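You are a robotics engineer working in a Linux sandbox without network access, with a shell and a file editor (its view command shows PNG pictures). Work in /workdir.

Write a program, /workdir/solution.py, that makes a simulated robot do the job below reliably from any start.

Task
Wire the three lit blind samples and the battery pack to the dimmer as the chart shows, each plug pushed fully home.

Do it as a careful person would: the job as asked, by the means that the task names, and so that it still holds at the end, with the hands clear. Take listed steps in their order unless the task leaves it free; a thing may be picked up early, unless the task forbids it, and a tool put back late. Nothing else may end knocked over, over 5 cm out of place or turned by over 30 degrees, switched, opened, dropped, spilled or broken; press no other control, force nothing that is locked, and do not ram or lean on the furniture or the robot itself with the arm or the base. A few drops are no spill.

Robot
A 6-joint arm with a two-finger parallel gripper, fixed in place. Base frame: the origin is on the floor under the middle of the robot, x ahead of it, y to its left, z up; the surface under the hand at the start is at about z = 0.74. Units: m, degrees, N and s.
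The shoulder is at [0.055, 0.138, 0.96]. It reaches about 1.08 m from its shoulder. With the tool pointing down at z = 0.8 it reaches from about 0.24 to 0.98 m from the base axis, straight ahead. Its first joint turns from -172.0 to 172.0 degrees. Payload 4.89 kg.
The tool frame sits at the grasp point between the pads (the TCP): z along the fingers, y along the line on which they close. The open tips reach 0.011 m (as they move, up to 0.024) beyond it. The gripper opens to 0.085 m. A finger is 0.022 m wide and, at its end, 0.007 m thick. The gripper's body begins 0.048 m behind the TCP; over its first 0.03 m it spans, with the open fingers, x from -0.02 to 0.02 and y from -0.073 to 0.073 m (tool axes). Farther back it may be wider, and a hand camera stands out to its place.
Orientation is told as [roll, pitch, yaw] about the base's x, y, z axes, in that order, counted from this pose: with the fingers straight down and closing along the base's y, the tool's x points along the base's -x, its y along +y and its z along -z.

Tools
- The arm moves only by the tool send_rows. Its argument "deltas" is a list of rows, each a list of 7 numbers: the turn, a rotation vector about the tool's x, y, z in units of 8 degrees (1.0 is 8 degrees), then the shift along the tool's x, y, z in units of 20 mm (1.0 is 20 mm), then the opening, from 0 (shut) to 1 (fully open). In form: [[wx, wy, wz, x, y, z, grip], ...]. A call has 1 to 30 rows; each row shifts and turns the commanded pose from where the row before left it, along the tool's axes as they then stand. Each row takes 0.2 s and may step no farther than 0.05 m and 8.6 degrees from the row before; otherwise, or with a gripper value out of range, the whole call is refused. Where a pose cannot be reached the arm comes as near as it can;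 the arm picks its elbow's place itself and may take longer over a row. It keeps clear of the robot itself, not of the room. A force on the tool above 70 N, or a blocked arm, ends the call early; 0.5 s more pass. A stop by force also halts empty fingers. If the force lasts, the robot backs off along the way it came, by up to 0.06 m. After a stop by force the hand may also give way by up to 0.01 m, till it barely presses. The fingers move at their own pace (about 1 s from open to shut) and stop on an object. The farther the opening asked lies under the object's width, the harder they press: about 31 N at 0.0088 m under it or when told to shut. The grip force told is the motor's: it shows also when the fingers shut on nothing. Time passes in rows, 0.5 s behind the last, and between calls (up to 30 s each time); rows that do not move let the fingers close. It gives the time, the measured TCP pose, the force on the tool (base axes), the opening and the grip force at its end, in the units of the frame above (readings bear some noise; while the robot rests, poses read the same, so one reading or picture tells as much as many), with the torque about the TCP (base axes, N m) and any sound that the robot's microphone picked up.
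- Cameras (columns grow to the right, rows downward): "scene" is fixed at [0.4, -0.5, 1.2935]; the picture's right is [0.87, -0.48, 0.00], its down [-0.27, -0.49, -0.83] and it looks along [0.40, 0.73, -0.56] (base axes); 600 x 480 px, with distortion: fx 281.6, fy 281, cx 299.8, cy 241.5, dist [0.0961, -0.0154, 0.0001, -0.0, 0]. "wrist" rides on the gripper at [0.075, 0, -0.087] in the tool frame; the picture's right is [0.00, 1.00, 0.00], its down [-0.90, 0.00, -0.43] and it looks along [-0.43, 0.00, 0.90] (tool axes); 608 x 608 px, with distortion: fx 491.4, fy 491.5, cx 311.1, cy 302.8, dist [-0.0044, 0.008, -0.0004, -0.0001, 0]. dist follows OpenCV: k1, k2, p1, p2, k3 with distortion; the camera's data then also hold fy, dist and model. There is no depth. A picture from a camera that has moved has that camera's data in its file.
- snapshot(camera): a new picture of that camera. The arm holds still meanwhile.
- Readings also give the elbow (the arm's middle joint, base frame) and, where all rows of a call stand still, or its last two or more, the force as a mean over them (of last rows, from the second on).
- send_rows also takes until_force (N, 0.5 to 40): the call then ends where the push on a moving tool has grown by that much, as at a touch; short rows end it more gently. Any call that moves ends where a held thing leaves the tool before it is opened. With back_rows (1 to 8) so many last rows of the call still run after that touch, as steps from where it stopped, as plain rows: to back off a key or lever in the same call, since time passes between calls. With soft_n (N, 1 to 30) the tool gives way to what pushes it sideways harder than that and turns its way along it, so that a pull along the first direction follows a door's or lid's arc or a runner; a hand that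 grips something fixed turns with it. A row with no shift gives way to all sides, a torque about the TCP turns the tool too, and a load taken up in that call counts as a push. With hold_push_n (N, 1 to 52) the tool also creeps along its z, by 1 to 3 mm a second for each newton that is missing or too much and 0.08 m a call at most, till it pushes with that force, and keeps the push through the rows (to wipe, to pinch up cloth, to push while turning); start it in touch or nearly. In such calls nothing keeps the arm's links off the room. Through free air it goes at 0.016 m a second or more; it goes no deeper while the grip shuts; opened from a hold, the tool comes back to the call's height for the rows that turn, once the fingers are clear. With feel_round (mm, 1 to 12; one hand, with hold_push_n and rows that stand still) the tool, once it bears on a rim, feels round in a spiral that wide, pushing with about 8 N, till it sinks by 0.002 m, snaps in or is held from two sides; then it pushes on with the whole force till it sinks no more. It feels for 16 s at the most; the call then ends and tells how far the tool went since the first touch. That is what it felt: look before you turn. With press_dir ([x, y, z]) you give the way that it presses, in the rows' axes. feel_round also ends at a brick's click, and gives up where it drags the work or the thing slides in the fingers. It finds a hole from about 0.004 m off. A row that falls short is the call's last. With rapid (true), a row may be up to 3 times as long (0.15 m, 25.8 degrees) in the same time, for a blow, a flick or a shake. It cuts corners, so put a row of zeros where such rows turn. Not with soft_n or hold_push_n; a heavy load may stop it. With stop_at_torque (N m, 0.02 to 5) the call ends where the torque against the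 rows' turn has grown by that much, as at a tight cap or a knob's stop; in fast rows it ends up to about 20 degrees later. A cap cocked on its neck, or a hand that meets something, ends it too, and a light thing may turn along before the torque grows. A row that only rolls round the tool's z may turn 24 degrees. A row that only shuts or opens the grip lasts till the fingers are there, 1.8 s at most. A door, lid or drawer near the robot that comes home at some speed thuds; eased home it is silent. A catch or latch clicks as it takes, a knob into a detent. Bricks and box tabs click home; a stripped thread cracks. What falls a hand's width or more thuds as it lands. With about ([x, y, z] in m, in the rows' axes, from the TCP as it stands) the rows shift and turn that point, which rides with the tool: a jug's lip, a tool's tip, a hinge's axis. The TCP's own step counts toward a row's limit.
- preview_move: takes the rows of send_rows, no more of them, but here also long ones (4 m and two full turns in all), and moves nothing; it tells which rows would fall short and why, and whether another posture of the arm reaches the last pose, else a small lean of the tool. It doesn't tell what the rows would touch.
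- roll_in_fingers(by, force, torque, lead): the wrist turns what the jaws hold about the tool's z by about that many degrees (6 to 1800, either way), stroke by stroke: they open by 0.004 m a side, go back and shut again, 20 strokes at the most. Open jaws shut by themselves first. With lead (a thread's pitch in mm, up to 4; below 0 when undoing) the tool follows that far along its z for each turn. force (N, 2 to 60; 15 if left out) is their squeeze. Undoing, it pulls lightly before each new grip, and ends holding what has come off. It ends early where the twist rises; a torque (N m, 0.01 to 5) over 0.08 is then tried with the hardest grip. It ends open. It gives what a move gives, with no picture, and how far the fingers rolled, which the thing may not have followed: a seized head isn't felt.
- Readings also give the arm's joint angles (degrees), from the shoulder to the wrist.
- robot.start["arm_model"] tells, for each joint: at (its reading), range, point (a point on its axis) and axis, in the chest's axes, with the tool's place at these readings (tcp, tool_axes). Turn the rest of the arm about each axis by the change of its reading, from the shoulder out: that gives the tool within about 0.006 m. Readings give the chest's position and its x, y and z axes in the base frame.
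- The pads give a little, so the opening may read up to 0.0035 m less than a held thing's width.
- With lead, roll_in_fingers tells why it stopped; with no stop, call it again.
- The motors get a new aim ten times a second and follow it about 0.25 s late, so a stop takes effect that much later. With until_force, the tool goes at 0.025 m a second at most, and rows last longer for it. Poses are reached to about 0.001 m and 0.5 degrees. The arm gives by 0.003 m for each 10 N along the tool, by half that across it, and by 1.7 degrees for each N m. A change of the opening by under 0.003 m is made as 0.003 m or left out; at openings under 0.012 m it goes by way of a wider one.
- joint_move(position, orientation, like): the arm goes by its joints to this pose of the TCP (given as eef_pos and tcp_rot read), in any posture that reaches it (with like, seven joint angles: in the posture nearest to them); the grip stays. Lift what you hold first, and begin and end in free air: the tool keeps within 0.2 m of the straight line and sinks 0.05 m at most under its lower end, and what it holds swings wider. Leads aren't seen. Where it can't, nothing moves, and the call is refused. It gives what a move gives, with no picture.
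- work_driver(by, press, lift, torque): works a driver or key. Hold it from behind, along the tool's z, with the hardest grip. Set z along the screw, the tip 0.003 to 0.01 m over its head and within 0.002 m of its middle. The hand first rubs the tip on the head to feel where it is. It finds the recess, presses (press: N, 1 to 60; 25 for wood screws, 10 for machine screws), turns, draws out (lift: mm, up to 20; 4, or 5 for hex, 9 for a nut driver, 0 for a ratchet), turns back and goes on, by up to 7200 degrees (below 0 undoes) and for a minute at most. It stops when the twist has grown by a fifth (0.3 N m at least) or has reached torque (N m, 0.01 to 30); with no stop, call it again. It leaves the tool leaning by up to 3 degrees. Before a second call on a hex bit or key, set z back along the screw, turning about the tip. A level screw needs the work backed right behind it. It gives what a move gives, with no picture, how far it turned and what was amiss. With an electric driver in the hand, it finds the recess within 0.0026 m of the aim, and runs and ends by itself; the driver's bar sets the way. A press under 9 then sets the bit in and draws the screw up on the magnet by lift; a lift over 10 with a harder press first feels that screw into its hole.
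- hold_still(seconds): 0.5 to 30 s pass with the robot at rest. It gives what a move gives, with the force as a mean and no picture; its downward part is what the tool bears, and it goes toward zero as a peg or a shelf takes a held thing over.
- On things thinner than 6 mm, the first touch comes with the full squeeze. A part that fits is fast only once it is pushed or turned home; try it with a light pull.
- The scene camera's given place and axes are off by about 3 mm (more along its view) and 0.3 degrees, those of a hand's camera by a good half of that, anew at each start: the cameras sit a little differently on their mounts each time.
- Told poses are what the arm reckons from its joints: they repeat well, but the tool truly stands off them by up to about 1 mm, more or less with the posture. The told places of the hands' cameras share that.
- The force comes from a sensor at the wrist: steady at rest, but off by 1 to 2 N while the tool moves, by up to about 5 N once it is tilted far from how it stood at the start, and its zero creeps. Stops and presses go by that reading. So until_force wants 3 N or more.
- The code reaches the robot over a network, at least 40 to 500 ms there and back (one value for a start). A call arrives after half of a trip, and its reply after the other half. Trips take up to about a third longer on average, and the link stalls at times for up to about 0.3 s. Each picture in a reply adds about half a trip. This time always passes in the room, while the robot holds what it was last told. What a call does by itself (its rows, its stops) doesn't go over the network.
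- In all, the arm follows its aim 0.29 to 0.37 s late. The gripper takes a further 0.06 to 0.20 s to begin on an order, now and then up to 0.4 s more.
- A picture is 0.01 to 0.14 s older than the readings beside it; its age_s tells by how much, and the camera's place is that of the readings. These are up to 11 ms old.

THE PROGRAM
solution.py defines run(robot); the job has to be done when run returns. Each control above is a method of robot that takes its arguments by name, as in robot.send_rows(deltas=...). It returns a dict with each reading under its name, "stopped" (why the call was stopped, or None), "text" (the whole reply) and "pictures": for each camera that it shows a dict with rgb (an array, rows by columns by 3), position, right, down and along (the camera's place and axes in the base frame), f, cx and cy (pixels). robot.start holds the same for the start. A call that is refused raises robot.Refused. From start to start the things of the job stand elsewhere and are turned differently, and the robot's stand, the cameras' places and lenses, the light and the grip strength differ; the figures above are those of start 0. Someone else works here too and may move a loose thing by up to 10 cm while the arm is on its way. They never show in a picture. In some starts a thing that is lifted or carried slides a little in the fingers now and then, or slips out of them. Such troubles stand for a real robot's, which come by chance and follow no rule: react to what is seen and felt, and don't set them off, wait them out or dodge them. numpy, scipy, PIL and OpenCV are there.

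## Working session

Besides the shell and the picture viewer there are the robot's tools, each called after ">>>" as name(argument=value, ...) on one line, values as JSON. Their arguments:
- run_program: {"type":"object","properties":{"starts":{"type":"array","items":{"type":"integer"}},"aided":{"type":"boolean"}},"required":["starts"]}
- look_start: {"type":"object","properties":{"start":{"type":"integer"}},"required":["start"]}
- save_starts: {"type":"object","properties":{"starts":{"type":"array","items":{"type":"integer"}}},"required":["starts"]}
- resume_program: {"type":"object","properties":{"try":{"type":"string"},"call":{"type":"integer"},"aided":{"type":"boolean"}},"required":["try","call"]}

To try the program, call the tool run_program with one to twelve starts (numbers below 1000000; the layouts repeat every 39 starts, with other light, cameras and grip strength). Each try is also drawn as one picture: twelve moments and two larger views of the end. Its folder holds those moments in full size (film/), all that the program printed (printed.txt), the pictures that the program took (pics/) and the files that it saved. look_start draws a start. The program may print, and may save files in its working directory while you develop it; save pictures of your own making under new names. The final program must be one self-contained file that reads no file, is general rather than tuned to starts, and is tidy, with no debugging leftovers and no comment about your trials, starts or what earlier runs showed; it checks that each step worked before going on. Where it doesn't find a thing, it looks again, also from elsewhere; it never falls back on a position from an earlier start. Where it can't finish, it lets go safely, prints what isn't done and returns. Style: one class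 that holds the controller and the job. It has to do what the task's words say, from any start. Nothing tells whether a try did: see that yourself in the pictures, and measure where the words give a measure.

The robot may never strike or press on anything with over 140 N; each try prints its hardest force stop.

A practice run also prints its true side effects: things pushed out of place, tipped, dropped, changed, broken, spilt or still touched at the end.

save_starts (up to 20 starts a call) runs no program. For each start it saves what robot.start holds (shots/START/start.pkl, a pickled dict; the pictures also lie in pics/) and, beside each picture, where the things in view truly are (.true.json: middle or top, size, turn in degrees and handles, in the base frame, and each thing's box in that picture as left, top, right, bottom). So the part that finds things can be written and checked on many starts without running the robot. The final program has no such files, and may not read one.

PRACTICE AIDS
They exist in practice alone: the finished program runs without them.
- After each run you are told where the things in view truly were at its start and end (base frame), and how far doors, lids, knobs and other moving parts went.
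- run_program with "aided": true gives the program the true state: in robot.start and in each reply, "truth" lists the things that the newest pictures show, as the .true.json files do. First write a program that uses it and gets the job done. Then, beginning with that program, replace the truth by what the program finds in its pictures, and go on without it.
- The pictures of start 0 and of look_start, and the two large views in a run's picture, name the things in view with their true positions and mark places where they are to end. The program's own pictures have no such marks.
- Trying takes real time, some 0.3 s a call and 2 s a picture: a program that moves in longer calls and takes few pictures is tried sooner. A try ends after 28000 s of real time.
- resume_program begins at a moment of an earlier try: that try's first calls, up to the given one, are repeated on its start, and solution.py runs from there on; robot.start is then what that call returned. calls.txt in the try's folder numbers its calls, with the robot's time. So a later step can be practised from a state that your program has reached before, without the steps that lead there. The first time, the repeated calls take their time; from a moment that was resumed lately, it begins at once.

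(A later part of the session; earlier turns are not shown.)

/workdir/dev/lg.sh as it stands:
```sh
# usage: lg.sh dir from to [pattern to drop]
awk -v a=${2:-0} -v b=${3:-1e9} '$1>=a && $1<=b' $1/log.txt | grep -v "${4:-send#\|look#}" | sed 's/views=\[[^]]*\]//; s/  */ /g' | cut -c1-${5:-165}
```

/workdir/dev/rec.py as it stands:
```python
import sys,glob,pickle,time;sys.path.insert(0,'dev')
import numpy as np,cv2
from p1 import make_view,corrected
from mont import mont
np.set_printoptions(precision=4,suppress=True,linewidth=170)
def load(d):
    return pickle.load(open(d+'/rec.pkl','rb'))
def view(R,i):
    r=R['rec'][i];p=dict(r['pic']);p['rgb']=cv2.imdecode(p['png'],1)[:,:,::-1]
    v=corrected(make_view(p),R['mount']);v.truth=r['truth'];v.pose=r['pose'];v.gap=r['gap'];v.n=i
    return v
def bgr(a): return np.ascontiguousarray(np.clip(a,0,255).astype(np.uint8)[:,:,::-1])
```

>>> run_program(starts=[356,130,289,446,798,1307,1971,3922,10046,39025,78065,273144], aided=true)

```text
start 356: the program ran to its end; ended at 698 s after 433 calls; force stops 0; side effects: none; picture: runs/011_start356/film.png
truly, at the start (base frame, m): red lead middle [0.656, 0.307, 0.744]; red plug middle [0.714, 0.442, 0.746], turned -53.0 degrees; red plug middle [0.8, 0.32, 0.746], turned -55.0 degrees; white lead middle [0.606, 0.305, 0.745]; white plug middle [0.733, 0.386, 0.746], turned -84.0 degrees; white plug middle [0.729, 0.236, 0.747], turned -87.0 degrees; white lead middle [0.578, 0.211, 0.744]; white plug middle [0.707, 0.278, 0.746], turned -94.0 degrees; white plug middle [0.698, 0.128, 0.746], turned -93.0 degrees; white lead middle [0.624, -0.162, 0.743]; white plug middle [0.685, -0.03, 0.746], turned -56.0 degrees; white plug middle [0.769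, -0.154, 0.746], turned -56.0 degrees
truly, at the end (base frame, m): red lead middle [0.734, 0.41, 0.756]; red plug middle [0.835, 0.57, 0.775], turned -90.0 degrees; red plug middle [0.834, 0.27, 0.775], turned -90.0 degrees; white lead middle [0.722, 0.29, 0.755]; white plug middle [0.835, 0.419, 0.775], turned -89.0 degrees; white plug middle [0.835, 0.176, 0.775], turned -90.0 degrees; white lead middle [0.721, 0.099, 0.755]; white plug middle [0.835, 0.221, 0.775], turned -90.0 degrees; white plug middle [0.835, -0.02, 0.775], turned -90.0 degrees; white lead middle [0.731, -0.021, 0.755]; white plug middle [0.835, 0.13, 0.775], turned -90.0 degrees; white plug middle [0.835, -0.17, 0.775], turned -91.0 degrees
filled [[1, 1], [1, 1], [1, 1], [1, 1]] fail [0, 2, 0, 4] pics 123 clock 697.7 real 1239

start 130: the program ran to its end; ended at 580 s after 360 calls; force stops 0; side effects: none; picture: runs/011_start130/film.png
truly, at the start (base frame, m): red lead middle [0.615, 0.362, 0.743]; red plug middle [0.674, 0.495, 0.746], turned -55.0 degrees; red plug middle [0.76, 0.372, 0.747], turned -56.0 degrees; white lead middle [0.669, 0.268, 0.744]; white plug middle [0.807, 0.316, 0.746], turned -102.0 degrees; white plug middle [0.775, 0.17, 0.746], turned -102.0 degrees; white lead middle [0.706, 0.043, 0.743]; white plug middle [0.822, 0.13, 0.746], turned -84.0 degrees; white plug middle [0.837, -0.019, 0.746], turned -84.0 degrees; white lead middle [0.608, -0.191, 0.743]; white plug middle [0.657, -0.054, 0.746], turned -51.0 degrees; white plug middle [0.752, -0.17, 0.746], turned -51.0 degrees
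truly, at the end (base frame, m): red lead middle [0.782, 0.369, 0.754]; red plug middle [0.885, 0.52, 0.775], turned -90.0 degrees; red plug middle [0.885, 0.22, 0.775], turned -90.0 degrees; white lead middle [0.771, 0.249, 0.754]; white plug middle [0.885, 0.37, 0.775], turned -90.0 degrees; white plug middle [0.885, 0.126, 0.775], turned -90.0 degrees; white lead middle [0.771, 0.053, 0.754]; white plug middle [0.885, 0.172, 0.775], turned -90.0 degrees; white plug middle [0.885, -0.07, 0.775], turned -90.0 degrees; white lead middle [0.781, -0.072, 0.756]; white plug middle [0.885, 0.079, 0.775], turned -89.0 degrees; white plug middle [0.885, -0.22, 0.775], turned -91.0 degrees
filled [[1, 1], [1, 1], [1, 1], [1, 1]] fail [0, 1, 0, 0] pics 97 clock 579.5 real 990

start 289: the program ran to its end; ended at 597 s after 367 calls; force stops 0; side effects: none; picture: runs/011_start289/film.png
truly, at the start (base frame, m): red lead middle [0.494, 0.277, 0.744]; red plug middle [0.615, 0.357, 0.746], turned -87.0 degrees; red plug middle [0.622, 0.208, 0.747], turned -88.0 degrees; white lead middle [0.581, 0.267, 0.743]; white plug middle [0.725, 0.246, 0.746], turned -129.0 degrees; white plug middle [0.63, 0.13, 0.746], turned -129.0 degrees; white lead middle [0.581, -0.076, 0.743]; white plug middle [0.638, 0.058, 0.746], turned -53.0 degrees; white plug middle [0.726, -0.063, 0.746], turned -57.0 degrees; white lead middle [0.589, -0.224, 0.743]; white plug middle [0.721, -0.175, 0.746], turned -101.0 degrees; white plug middle [0.705, -0.314, 0.746], turned -106.0 degrees; wiring chart middle [0.997, 0.052, 0.847], turned -100.0 degrees
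truly, at the end (base frame, m): red lead middle [0.681, 0.318, 0.756]; red plug middle [0.785, 0.47, 0.775], turned -90.0 degrees; red plug middle [0.785, 0.17, 0.775], turned -90.0 degrees; white lead middle [0.671, 0.198, 0.754]; white plug middle [0.785, 0.32, 0.775], turned -90.0 degrees; white plug middle [0.785, 0.076, 0.775], turned -90.0 degrees; white lead middle [0.67, 0.003, 0.755]; white plug middle [0.785, 0.122, 0.775], turned -90.0 degrees; white plug middle [0.785, -0.12, 0.775], turned -90.0 degrees; white lead middle [0.681, -0.12, 0.756]; white plug middle [0.785, 0.03, 0.775], turned -90.0 degrees; white plug middle [0.785, -0.27, 0.775], turned -91.0 degrees
filled [[1, 1], [1, 1], [1, 1], [1, 1]] fail [0, 0, 0, 1] pics 107 clock 597.0 real 958

start 446: the program ran to its end; ended at 574 s after 343 calls; force stops 0; side effects: none; picture: runs/011_start446/film.png
truly, at the start (base frame, m): red lead middle [0.637, 0.515, 0.743]; red plug middle [0.782, 0.518, 0.746], turned -120.0 degrees; red plug middle [0.708, 0.388, 0.746], turned -120.0 degrees; white lead middle [0.669, 0.301, 0.744]; white plug middle [0.807, 0.356, 0.746], turned -99.0 degrees; white plug middle [0.776, 0.207, 0.746], turned -97.0 degrees; white lead middle [0.635, 0.154, 0.743]; white plug middle [0.744, 0.253, 0.746], turned -79.0 degrees; white plug middle [0.771, 0.105, 0.746], turned -80.0 degrees; white lead middle [0.62, -0.034, 0.743]; white plug middle [0.763, -0.005, 0.746], turned -110.0 degrees; white plug middle [0.712, -0.146, 0.746], turned -110.0 degrees
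truly, at the end (base frame, m): red lead middle [0.731, 0.37, 0.757]; red plug middle [0.835, 0.52, 0.775], turned -90.0 degrees; red plug middle [0.835, 0.22, 0.775], turned -90.0 degrees; white lead middle [0.72, 0.249, 0.757]; white plug middle [0.835, 0.37, 0.775], turned -90.0 degrees; white plug middle [0.835, 0.126, 0.775], turned -90.0 degrees; white lead middle [0.72, 0.053, 0.755]; white plug middle [0.835, 0.172, 0.775], turned -90.0 degrees; white plug middle [0.835, -0.07, 0.775], turned -90.0 degrees; white lead middle [0.732, -0.072, 0.755]; white plug middle [0.835, 0.08, 0.775], turned -90.0 degrees
filled [[1, 1], [1, 1], [1, 1], [1, 1]] fail [2, 0, 0, 0] pics 98 clock 573.5 real 968

start 798: the program ran to its end; ended at 500 s after 323 calls; force stops 0; side effects: none; picture: runs/011_start798/film.png
truly, at the start (base frame, m): red lead middle [0.523, 0.402, 0.743]; red plug middle [0.641, 0.487, 0.746], turned -86.0 degrees; red plug middle [0.653, 0.337, 0.746], turned -86.0 degrees; white lead middle [0.505, 0.13, 0.744]; white plug middle [0.585, 0.252, 0.746], turned -69.0 degrees; white plug middle [0.649, 0.116, 0.746], turned -63.0 degrees; white lead middle [0.54, 0.101, 0.743]; white plug middle [0.665, 0.175, 0.746], turned -91.0 degrees; white plug middle [0.664, 0.025, 0.746], turned -91.0 degrees; white lead middle [0.515, -0.051, 0.743]; white plug middle [0.657, -0.016, 0.746], turned -107.0 degrees; white plug middle [0.613, -0.159, 0.746], turned -107.0 degrees
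truly, at the end (base frame, m): red lead middle [0.631, 0.419, 0.755]; red plug middle [0.735, 0.57, 0.775], turned -90.0 degrees; red plug middle [0.734, 0.27, 0.774], turned -90.0 degrees; white lead middle [0.62, 0.3, 0.756]; white plug middle [0.735, 0.42, 0.775], turned -89.0 degrees; white plug middle [0.735, 0.176, 0.775], turned -91.0 degrees; white lead middle [0.62, 0.102, 0.755]; white plug middle [0.735, 0.222, 0.775], turned -90.0 degrees; white lead middle [0.631, -0.023, 0.785]; white plug middle [0.735, 0.13, 0.775], turned -90.0 degrees
filled [[1, 1], [1, 1], [1, 1], [1, 1]] fail [0, 0, 0, 0] pics 90 clock 499.9 real 872

start 1307: the program ran to its end; ended at 622 s after 342 calls; force stops 0; side effects: none; picture: runs/011_start1307/film.png
truly, at the start (base frame, m): red lead middle [0.622, 0.44, 0.743]; red plug middle [0.767, 0.438, 0.746], turned -60.0 degrees; white lead middle [0.657, 0.286, 0.743]; white plug middle [0.778, 0.366, 0.746], turned -88.0 degrees; white plug middle [0.785, 0.216, 0.746], turned -88.0 degrees; white lead middle [0.665, 0.082, 0.743]; white plug middle [0.781, 0.169, 0.746], turned -84.0 degrees; white plug middle [0.797, 0.02, 0.746], turned -84.0 degrees; white lead middle [0.556, 0.025, 0.744]; white plug middle [0.694, 0.072, 0.746], turned -103.0 degrees; white plug middle [0.661, -0.075, 0.746], turned -102.0 degrees
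truly, at the end (base frame, m): red lead middle [0.731, 0.42, 0.756]; red plug middle [0.835, 0.57, 0.775], turned -90.0 degrees; red plug middle [0.835, 0.27, 0.775], turned -90.0 degrees; white lead middle [0.721, 0.296, 0.755]; white plug middle [0.835, 0.42, 0.775], turned -90.0 degrees; white plug middle [0.835, 0.176, 0.775], turned -90.0 degrees; white lead middle [0.721, 0.096, 0.754]; white plug middle [0.835, 0.222, 0.775], turned -90.0 degrees; white plug middle [0.835, -0.02, 0.775], turned -90.0 degrees; white lead middle [0.731, -0.019, 0.757]; white plug middle [0.835, 0.13, 0.775], turned -90.0 degrees; white plug middle [0.835, -0.17, 0.775], turned -90.0 degrees
filled [[1, 1], [1, 1], [1, 1], [1, 1]] fail [1, 0, 0, 0] pics 97 clock 622.3 real 990

start 1971: the program ran to its end; ended at 833 s after 457 calls; force stops 0; side effects: none; picture: runs/011_start1971/film.png
truly, at the start (base frame, m): red lead middle [0.716, 0.271, 0.744]; red plug middle [0.832, 0.362, 0.746], turned -84.0 degrees; red plug middle [0.848, 0.213, 0.746], turned -84.0 degrees; white lead middle [0.699, 0.173, 0.743]; white plug middle [0.813, 0.264, 0.746], turned -83.0 degrees; white plug middle [0.833, 0.115, 0.746], turned -83.0 degrees; white lead middle [0.702, -0.006, 0.748]; white plug middle [0.788, 0.06, 0.746], turned -74.0 degrees; white plug middle [0.829, -0.084, 0.746], turned -75.0 degrees; white lead middle [0.631, 0.008, 0.744]; white plug middle [0.776, -0.007, 0.746], turned -127.0 degrees; white plug middle [0.686, -0.127, 0.746], turned -127.0 degrees
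truly, at the end (base frame, m): red lead middle [0.781, 0.321, 0.756]; red plug middle [0.885, 0.47, 0.775], turned -90.0 degrees; red plug middle [0.885, 0.17, 0.775], turned -90.0 degrees; white lead middle [0.813, 0.036, 0.759]; white plug middle [0.884, -0.119, 0.775], turned -93.0 degrees; white plug middle [0.885, 0.122, 0.775], turned -89.0 degrees; white lead middle [0.787, 0.223, 0.757]; white plug middle [0.885, 0.32, 0.775], turned -90.0 degrees; white plug middle [0.885, 0.076, 0.775], turned -91.0 degrees; white lead middle [0.781, -0.119, 0.755]; white plug middle [0.885, 0.03, 0.775], turned -89.0 degrees; white plug middle [0.885, -0.27, 0.775], turned -91.0 degrees
filled [[1, 1], [1, 1], [1, 1], [1, 1]] fail [2, 0, 1, 3] pics 127 clock 833.3 real 1622

start 3922: the program ran to its end; ended at 606 s after 333 calls; force stops 0; side effects: none; picture: runs/011_start3922/film.png
truly, at the start (base frame, m): red lead middle [0.608, 0.472, 0.743]; red plug middle [0.752, 0.493, 0.746], turned -113.0 degrees; red plug middle [0.694, 0.355, 0.746], turned -113.0 degrees; white lead middle [0.639, 0.277, 0.744]; white plug middle [0.784, 0.288, 0.746], turned -117.0 degrees; white plug middle [0.717, 0.154, 0.746], turned -117.0 degrees; white lead middle [0.658, 0.162, 0.743]; white plug middle [0.804, 0.162, 0.746], turned -121.0 degrees; white plug middle [0.726, 0.034, 0.746], turned -121.0 degrees; white lead middle [0.562, -0.122, 0.743]; white plug middle [0.707, -0.104, 0.746], turned -114.0 degrees; white plug middle [0.645, -0.241, 0.746], turned -114.0 degrees
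truly, at the end (base frame, m): red lead middle [0.731, 0.32, 0.757]; red plug middle [0.835, 0.47, 0.775], turned -90.0 degrees; red plug middle [0.835, 0.17, 0.775], turned -90.0 degrees; white lead middle [0.721, 0.197, 0.755]; white plug middle [0.835, 0.32, 0.775], turned -90.0 degrees; white plug middle [0.835, 0.076, 0.775], turned -90.0 degrees; white lead middle [0.721, -0.001, 0.755]; white plug middle [0.835, 0.122, 0.775], turned -90.0 degrees; white plug middle [0.835, -0.12, 0.775], turned -90.0 degrees; white lead middle [0.731, -0.12, 0.755]; white plug middle [0.835, 0.03, 0.775], turned -90.0 degrees; white plug middle [0.835, -0.27, 0.775], turned -91.0 degrees
filled [[1, 1], [1, 1], [1, 1], [1, 1]] fail [0, 0, 0, 0] pics 92 clock 605.9 real 910

start 10046: the program ran to its end; ended at 581 s after 348 calls; force stops 0; side effects: none; picture: runs/011_start10046/film.png
truly, at the start (base frame, m): red lead middle [0.585, 0.578, 0.743]; red plug middle [0.729, 0.594, 0.746], turned -115.0 degrees; red plug middle [0.667, 0.458, 0.746], turned -115.0 degrees; white lead middle [0.582, 0.184, 0.744]; white plug middle [0.712, 0.245, 0.746], turned -95.0 degrees; white plug middle [0.699, 0.096, 0.746], turned -95.0 degrees; white lead middle [0.555, 0.134, 0.743]; white plug middle [0.689, 0.193, 0.746], turned -97.0 degrees; white plug middle [0.669, 0.044, 0.746], turned -97.0 degrees; white lead middle [0.613, -0.045, 0.743]; white plug middle [0.741, 0.043, 0.746], turned -94.0 degrees; white plug middle [0.731, -0.107, 0.746], turned -94.0 degrees
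truly, at the end (base frame, m): red lead middle [0.681, 0.42, 0.757]; red plug middle [0.785, 0.569, 0.775], turned -89.0 degrees; red plug middle [0.785, 0.27, 0.775], turned -90.0 degrees; white lead middle [0.671, 0.296, 0.755]; white plug middle [0.785, 0.42, 0.775], turned -90.0 degrees; white plug middle [0.785, 0.176, 0.775], turned -90.0 degrees; white lead middle [0.671, 0.103, 0.754]; white plug middle [0.785, 0.222, 0.775], turned -90.0 degrees; white plug middle [0.785, -0.02, 0.775], turned -90.0 degrees; white lead middle [0.683, -0.032, 0.755]; white plug middle [0.785, 0.13, 0.775], turned -90.0 degrees; white plug middle [0.785, -0.17, 0.775], turned -91.0 degrees
filled [[1, 1], [1, 1], [1, 1], [1, 1]] fail [0, 2, 0, 0] pics 99 clock 581.2 real 946

start 39025: the program ran to its end; ended at 690 s after 346 calls; force stops 0; side effects: none; picture: runs/011_start39025/film.png
truly, at the start (base frame, m): red lead middle [0.523, 0.456, 0.743]; red plug middle [0.661, 0.502, 0.746], turned -103.0 degrees; red plug middle [0.628, 0.356, 0.746], turned -103.0 degrees; white lead middle [0.596, 0.23, 0.743]; white plug middle [0.707, 0.324, 0.746], turned -81.0 degrees; white plug middle [0.731, 0.176, 0.746], turned -81.0 degrees; white lead middle [0.582, 0.118, 0.744]; white plug middle [0.683, 0.223, 0.746], turned -74.0 degrees; white plug middle [0.722, 0.078, 0.746], turned -76.0 degrees; white lead middle [0.532, 0.036, 0.743]; white plug middle [0.676, 0.015, 0.747], turned -130.0 degrees; white plug middle [0.581, -0.102, 0.746], turned -129.0 degrees
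truly, at the end (base frame, m): red lead middle [0.682, 0.468, 0.756]; red plug middle [0.785, 0.32, 0.775], turned -90.0 degrees; white lead middle [0.671, 0.345, 0.753]; white plug middle [0.785, 0.226, 0.774], turned -91.0 degrees; white lead middle [0.67, 0.15, 0.755]; white plug middle [0.785, 0.272, 0.775], turned -90.0 degrees; white plug middle [0.785, 0.03, 0.775], turned -91.0 degrees; white lead middle [0.681, 0.031, 0.755]; white plug middle [0.785, 0.18, 0.775], turned -90.0 degrees; white plug middle [0.785, -0.12, 0.775], turned -90.0 degrees
filled [[1, 1], [1, 1], [1, 1], [1, 1]] fail [0, 0, 0, 1] pics 97 clock 689.4 real 1114

start 78065: the program ran to its end; ended at 586 s after 372 calls; force stops 0; side effects: none; picture: runs/011_start78065/film.png
truly, at the start (base frame, m): red lead middle [0.579, 0.317, 0.744]; red plug middle [0.721, 0.35, 0.746], turned -108.0 degrees; red plug middle [0.674, 0.207, 0.746], turned -106.0 degrees; white lead middle [0.61, 0.189, 0.743]; white plug middle [0.724, 0.281, 0.746], turned -83.0 degrees; white plug middle [0.743, 0.132, 0.746], turned -83.0 degrees; white lead middle [0.621, -0.019, 0.743]; white plug middle [0.742, 0.063, 0.746], turned -87.0 degrees; white plug middle [0.749, -0.087, 0.746], turned -87.0 degrees; white lead middle [0.593, -0.186, 0.743]; white plug middle [0.728, -0.131, 0.746], turned -99.0 degrees; white plug middle [0.705, -0.279, 0.746], turned -99.0 degrees
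truly, at the end (base frame, m): red lead middle [0.731, 0.318, 0.756]; red plug middle [0.835, 0.17, 0.775], turned -90.0 degrees; white lead middle [0.72, 0.2, 0.754]; white plug middle [0.835, 0.319, 0.775], turned -89.0 degrees; white plug middle [0.835, 0.076, 0.775], turned -91.0 degrees; white lead middle [0.72, 0.001, 0.756]; white plug middle [0.835, 0.122, 0.775], turned -90.0 degrees; white plug middle [0.835, -0.12, 0.775], turned -90.0 degrees; white lead middle [0.731, -0.124, 0.785]; white plug middle [0.835, 0.03, 0.775], turned -90.0 degrees; white plug middle [0.835, -0.27, 0.775], turned -90.0 degrees
filled [[1, 1], [1, 1], [1, 1], [1, 1]] fail [0, 1, 0, 1] pics 104 clock 586.0 real 970

start 273144: the program ran to its end; ended at 594 s after 331 calls; force stops 0; side effects: none; picture: runs/011_start273144/film.png
truly, at the start (base frame, m): red lead middle [0.546, 0.419, 0.743]; red plug middle [0.691, 0.432, 0.746], turned -116.0 degrees; red plug middle [0.625, 0.297, 0.746], turned -116.0 degrees; white lead middle [0.504, 0.082, 0.743]; white plug middle [0.635, 0.147, 0.746], turned -95.0 degrees; white plug middle [0.621, -0.003, 0.746], turned -94.0 degrees; white lead middle [0.513, -0.038, 0.744]; white plug middle [0.632, 0.045, 0.746], turned -87.0 degrees; white plug middle [0.641, -0.105, 0.746], turned -87.0 degrees; white lead middle [0.518, -0.323, 0.743]; white plug middle [0.606, -0.208, 0.746], turned -69.0 degrees; white plug middle [0.661, -0.347, 0.746], turned -69.0 degrees
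truly, at the end (base frame, m): red lead middle [0.631, 0.27, 0.757]; red plug middle [0.735, 0.42, 0.775], turned -90.0 degrees; red plug middle [0.735, 0.12, 0.775], turned -90.0 degrees; white lead middle [0.621, 0.145, 0.754]; white plug middle [0.735, 0.27, 0.775], turned -90.0 degrees; white plug middle [0.735, 0.026, 0.775], turned -90.0 degrees; white lead middle [0.62, -0.049, 0.756]; white plug middle [0.735, 0.072, 0.775], turned -90.0 degrees; white plug middle [0.735, -0.17, 0.775], turned -90.0 degrees; white lead middle [0.631, -0.174, 0.785]; white plug middle [0.735, -0.021, 0.775], turned -89.0 degrees; white plug middle [0.735, -0.32, 0.775], turned -91.0 degrees
filled [[1, 1], [1, 1], [1, 1], [1, 1]] fail [0, 0, 0, 0] pics 90 clock 594.0 real 915
```

```bash
cd /workdir; python3 dev/st.py runs/011_start* | grep -v "^ ahead" | cut -c1-170
```

```text
== runs/011_start10046
 out [-0.4  0.6  0.3  0.3  0.1  0.3  0.3 -0.2] minshare insp 0.98 held 0.62 seat 0.98 draws 1 minmargin 3.2
 push -0.4/19/24 0.4/12/23 -0.5/10/23 0.2/9/24 -0.3/8/27 -0.1/15/23 -0.6/18/24 -0.4/18/23
== runs/011_start130
 out [ 1.3  0.8  0.4  0.6 -0.   0.1  0.9  0.5] minshare insp 0.90 held 0.62 seat 0.98 draws 1 minmargin 23.8
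 push 1.0/9/23 0.9/15/23 -0.6/19/24 0.4/10/26 0.2/12/25 0.6/12/25 0.7/14/23 1.8/7/24 1.0/29/29! 0.1/29/29!
== runs/011_start1307
 out [-0.3  0.5  0.1  0.1  0.2  0.4  0.1  0.7] minshare insp 0.75 held 0.59 seat 0.97 draws 1 minmargin 15.0
 push 0.2/11/23 0.7/11/24 -0.2/14/24 -0.1/9/25 -0.2/10/25 0.0/9/25 0.2/12/24 -0.4/16/25
== runs/011_start1971
 out [ 0.7 -0.  -0.4  0.1  0.1  0.2  0.8 -0.3] minshare insp 0.74 held 0.59 seat 0.98 draws 6 minmargin 0.5
 push -0.1/9/26 0.5/13/24 -0.3/16/23 -0.8/18/24 0.5/12/24 -0.2/13/25 -0.4/11/26 0.5/13/24
   578.6 carry F [2.2, -2.5, 0.2] gap 0.0028 stopped in row 12: the force on the tool changed by as much as was asked; the commanded po
== runs/011_start273144
 out [ 1.3 -0.3 -0.1  0.2  0.2  0.1  0.1  0.5] minshare insp 1.00 held 0.68 seat 0.97 draws 0 minmargin 5.7
 push 0.1/13/24 -0.2/20/24 -0.0/20/24 -0.3/18/24 -0.5/7/25 -0.7/10/24 0.2/18/23 -0.3/13/24 1.0/26/26!
== runs/011_start289
 out [0.1 0.  0.4 0.3 0.2 0.1 0.8 0.2] minshare insp 0.99 held 0.66 seat 0.98 draws 1 minmargin 21.6
 push -0.0/19/26 0.4/11/23 -0.1/19/24 -0.0/9/25 0.3/20/24 -0.0/17/24 -0.6/11/24 -1.1/8/23
== runs/011_start356
 out [ 0.4 -0.3  0.6  0.6 -0.1  0.3  0.4  0.3 -0.4] minshare insp 0.98 held 0.62 seat 0.98 draws 4 minmargin 21.6
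 push 0.3/18/24 -0.3/18/24 -0.7/19/26 -0.5/11/27 0.2/19/25 0.0/20/23 -0.2/19/25 -0.3/18/24
== runs/011_start39025
 out [-3.7 -0.2  0.4  0.3  0.6  0.2 -0.2 -1. ] minshare insp 0.89 held 0.70 seat 0.96 draws 1 minmargin 1.8
 push -0.3/9/25 -1.1/18/25 -0.7/20/24 -1.1/7/25 0.2/12/26 -0.4/13/26 -0.2/9/24 -0.6/9/25
== runs/011_start3922
 out [-0.2  1.2  0.7  0.3  0.5  0.2  0.3 -0. ] minshare insp 0.99 held 0.66 seat 0.97 draws 0 minmargin 20.1
 push 0.4/10/24 1.0/18/24 -0.5/19/23 -0.3/12/23 -0.9/10/24 0.3/11/24 -0.4/12/25 0.0/12/25 1.0/27/27!
== runs/011_start446
 out [-0.3  0.4  0.1 -0.   0.2 -0.  -0.1  0.2] minshare insp 0.93 held 0.70 seat 0.97 draws 1 minmargin 14.7
 push -0.8/12/23 -0.3/7/23 -0.5/19/24 -0.1/13/26 0.5/13/24 -0.1/12/24 -0.5/9/25 0.2/10/23
== runs/011_start78065
 out [-0.3 -0.3  0.3  0.3  0.3  0.2 -0.6 -0.4] minshare insp 0.99 held 0.52 seat 0.98 draws 1 minmargin 12.6
 push -0.3/9/25 -0.4/11/24 -0.9/9/25 -0.1/13/25 -0.7/14/24 -0.4/20/24 -0.2/11/23 -0.4/22/23
== runs/011_start798
 out [-0.2 -0.5  0.5 -0.2  0.2 -0.4 -0.8  0.7] minshare insp 0.99 held 0.62 seat 0.98 draws 0 minmargin 0.9
 push -0.2/19/25 -0.8/19/25 -1.4/16/24 0.1/11/24 -0.7/18/25 -0.9/19/25 0.3/16/23 -0.5/19/25
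```

```bash
cd /workdir && sh dev/lg.sh runs/011_start1971 60 700 'send#\|look#\|PUSH\|HELD\|TOUCH' 150; python3 dev/sv.py runs/011_start1971 60 700 3 0.6
```

```text
60.6 SURVEY colour=white doubt=[0.0, 0.0, 0.0, 0.0, 0.0, 0.0, 7.1] margins=[0.5, 23.2, 0.5]
60.6 STEP plug=[0.8352 0.1146 0.7471] socket=[0.8986 0.122 0.7757]
69.2 INSPECT place=[0.8326 0.115 0.747 ] axes=[ 0.4 -0.3 7.5] share=1.0 err_mm=[-0.4 0. 1. ] tyaw=(7.0, 90)
69.2 CROWD areas=[0 0] overhung=False
88.0 SLIP ahead=0.0012 higher=-0.0008 pitch=0.7531
111.6 SURVEY colour=white doubt=[0.0, 0.0, 0.0, 0.0, 0.0, 0.0] margins=[34.2, 20.8, 22.4]
111.6 STEP plug=[0.8132 0.2633 0.7471] socket=[ 0.8991 -0.12 0.7755]
120.0 INSPECT place=[0.8127 0.2638 0.7472] axes=[-0.1 -0.4 4.3] share=1.0 err_mm=[-0.3 -0.2 1.2] tyaw=(4.0, 90)
120.0 CROWD areas=[0 0] overhung=False
153.0 SLIP ahead=0.001 higher=-0.0005 pitch=0.3103
169.9 SURVEY colour=white doubt=[0.0, 0.0, 0.0, 0.0, 0.0, 0.0] margins=[5.4, 19.6, 22.0]
179.7 SURVEY colour=white doubt=[0.0, 0.0, 0.0, 0.0, 1.2, 2.0, 10.3] margins=[6.5, 6.5, 6.5]
188.9 SURVEY colour=white doubt=[0.0, 0.0, 0.0, 0.7, 10.3] margins=[15.2, 15.2]
188.9 STEP plug=[ 0.7771 -0.0082 0.7471] socket=[0.8987 0.0301 0.7756]
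196.4 INSPECT place=[ 0.776 -0.0072 0.7469] axes=[ 0. -0.4 -37. ] share=0.9675 err_mm=[ 0. -0.2 0.9] tyaw=(-37.0, 90)
196.4 CROWD areas=[634. 64.] overhung=False
196.4 DRAW cost=66.0 k=33 at=[0.6486 0.0768 0.766 ] spot=[ 0.5588 -0.0208 0.7406] yaw=3.5807 flip=0.0 lean=0.0 company=[263 219 257 335 283 251 209 25
230.3 SURVEY colour=white doubt=[0.0, 0.0, 0.0, 0.9] margins=[33.9, 21.3]
230.3 STEP plug=[ 0.7121 -0.0056 0.7471] socket=[0.8987 0.0301 0.7756]
237.7 INSPECT place=[ 0.7108 -0.0054 0.7473] axes=[ 0.2 1.3 13.4] share=1.0 err_mm=[-0.2 -0.4 0.3] tyaw=(13.0, 88)
237.7 CROWD areas=[0 0] overhung=False
259.1 SLIP ahead=0.0021 higher=-0.0006 pitch=-2.3307
284.7 SURVEY colour=white doubt=[0.0, 0.0, 0.0, 2.1, 9.6, 9.8] margins=[35.3, 9.8]
284.7 STEP plug=[ 0.6891 -0.1287 0.7471] socket=[ 0.8985 -0.27 0.7757]
293.6 INSPECT place=[ 0.6882 -0.1273 0.7469] axes=[ -0.2 -0.5 -29. ] share=1.0 err_mm=[ 0.2 -0.3 0.9] tyaw=(-29.0, 90)
293.6 CROWD areas=[0 0] overhung=False
318.4 SLIP ahead=0.0007 higher=-0.0005 pitch=0.7513
336.8 SURVEY colour=white doubt=[0.0, 0.0, 0.0, 1.6, 9.4, 9.7, 9.8] margins=[8.0, 5.1]
346.7 SURVEY colour=white doubt=[2.6, 4.6, 7.2, 8.1, 8.2, 8.7, 9.1, 9.7, 10.3] margins=[6.6]
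346.7 STEP plug=[0.8005 0.0348 0.7471] socket=[0.8986 0.3202 0.7755]
356.1 INSPECT place=[0.7978 0.0343 0.7462] axes=[ 0. 0.2 70.8] share=0.7419 err_mm=[0.8 0.3 0.2] tyaw=(70.0, 90)
356.1 CROWD areas=[223. 769.] overhung=False
356.1 DRAW cost=72.7151 k=17 at=[ 0.7412 -0.0218 0.766 ] spot=[ 0.6138 -0.0107 0.7406] yaw=0.0603 flip=0.0 lean=0.0 company=[619 501 400 400 161 116 4
391.6 SURVEY colour=white doubt=[0.0, 0.0] margins=[21.5]
391.6 STEP plug=[0.6908 0.003 0.7471] socket=[0.8986 0.3202 0.7755]
398.6 INSPECT place=[0.6901 0.0025 0.7471] axes=[-0.1 -0.1 50. ] share=1.0 err_mm=[ 0.1 -0.5 1.1] tyaw=(50.0, 90)
398.6 CROWD areas=[0 0] overhung=False
430.2 SLIP ahead=0.0016 higher=-0.0015 pitch=1.6622
451.0 SURVEY colour=white doubt=[0.0, 0.0, 10.0] margins=[32.9]
451.0 STEP plug=[ 0.7804 -0.0029 0.7471] socket=[0.8987 0.0761 0.7756]
457.9 INSPECT place=[ 0.781 -0.0029 0.7469] axes=[ 0.3 0.9 -36.5] share=0.8852 err_mm=[-0. 0.1 -0.1] tyaw=(-36.0, 89)
457.9 CROWD areas=[652. 585.] overhung=False
457.9 DRAW cost=425.48 k=39 at=[0.7129 0.151 0.766 ] spot=[0.7285 0.2844 0.7406] yaw=-79.6414 flip=3.1416 lean=0.0 company=[248 214 339 301 291 289 19
494.1 SURVEY colour=white doubt=[0.0, 0.0] margins=[30.0]
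494.1 STEP plug=[0.7607 0.1097 0.7471] socket=[0.8987 0.0761 0.7756]
500.7 INSPECT place=[0.7599 0.1108 0.7466] axes=[ 0.1 -0.2 -46.5] share=1.0 err_mm=[-0.1 -0.2 0.6] tyaw=(-47.0, 90)
500.7 CROWD areas=[0 0] overhung=False
520.7 SLIP ahead=0.0021 higher=-0.0005 pitch=1.444
538.4 SURVEY colour=white doubt=[0.0, 0.0] margins=[29.9]
546.7 SURVEY colour=red doubt=[0.0, 6.8] margins=[27.9]
546.7 STEP plug=[0.8571 0.1323 0.7471] socket=[0.8986 0.17 0.7756]
553.1 INSPECT place=[0.8554 0.1322 0.7469] axes=[ 0.2 0.1 38.9] share=0.9915 err_mm=[0.4 0.2 0.9] tyaw=(39.0, 90)
553.1 CROWD areas=[112. 318.] overhung=True
553.1 DRAW cost=71.3862 k=35 at=[0.7205 0.065 0.766 ] spot=[0.6935 0.2843 0.7406] yaw=-43.2261 flip=0.0 lean=0.0 company=[465 485 420 355 261 89 126 1
593.9 SURVEY colour=red doubt=[0.0, 0.5] margins=[28.4]
593.9 STEP plug=[0.7637 0.1149 0.7471] socket=[0.8986 0.17 0.7756]
600.7 INSPECT place=[0.7641 0.1105 0.749 ] axes=[ -3.6 3.8 -53.8] share=0.85 err_mm=[0.1 0.5 1. ] tyaw=(81.0, 86)
600.7 CROWD areas=[700. 376.] overhung=False
600.7 DRAW cost=71.1796 k=9 at=[0.7355 0.1671 0.766 ] spot=[0.7037 0.0594 0.7406] yaw=0.0603 flip=0.0 lean=0.0 company=[280 62 54 47 56 115 161 213 32
638.8 SURVEY colour=red doubt=[0.0, 0.0] margins=[33.6]
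638.8 STEP plug=[0.7677 0.0768 0.7471] socket=[0.8986 0.17 0.7756]
645.6 INSPECT place=[0.7675 0.0788 0.7485] axes=[-17.4 1.4 22. ] share=0.9593 err_mm=[ 0.5 -0.2 -0.5] tyaw=(22.0, 89)
645.6 CROWD areas=[1302. 935.] overhung=False
645.6 DRAW cost=36.5414 k=15 at=[0.6844 0.0625 0.766 ] spot=[0.6587 0.0243 0.7406] yaw=0.0603 flip=0.0 lean=0.0 company=[293 108 46 39 35 32 30 32 35 
677.5 SURVEY colour=red doubt=[0.0, 0.0] margins=[34.8]
677.5 STEP plug=[0.7422 0.0419 0.7471] socket=[0.8986 0.17 0.7756]
684.0 INSPECT place=[0.7417 0.0421 0.7467] axes=[-0.3 -0.1 23.5] share=1.0 err_mm=[-0.3 0.1 0.7] tyaw=(23.0, 90)
684.0 CROWD areas=[0 0] overhung=False
```

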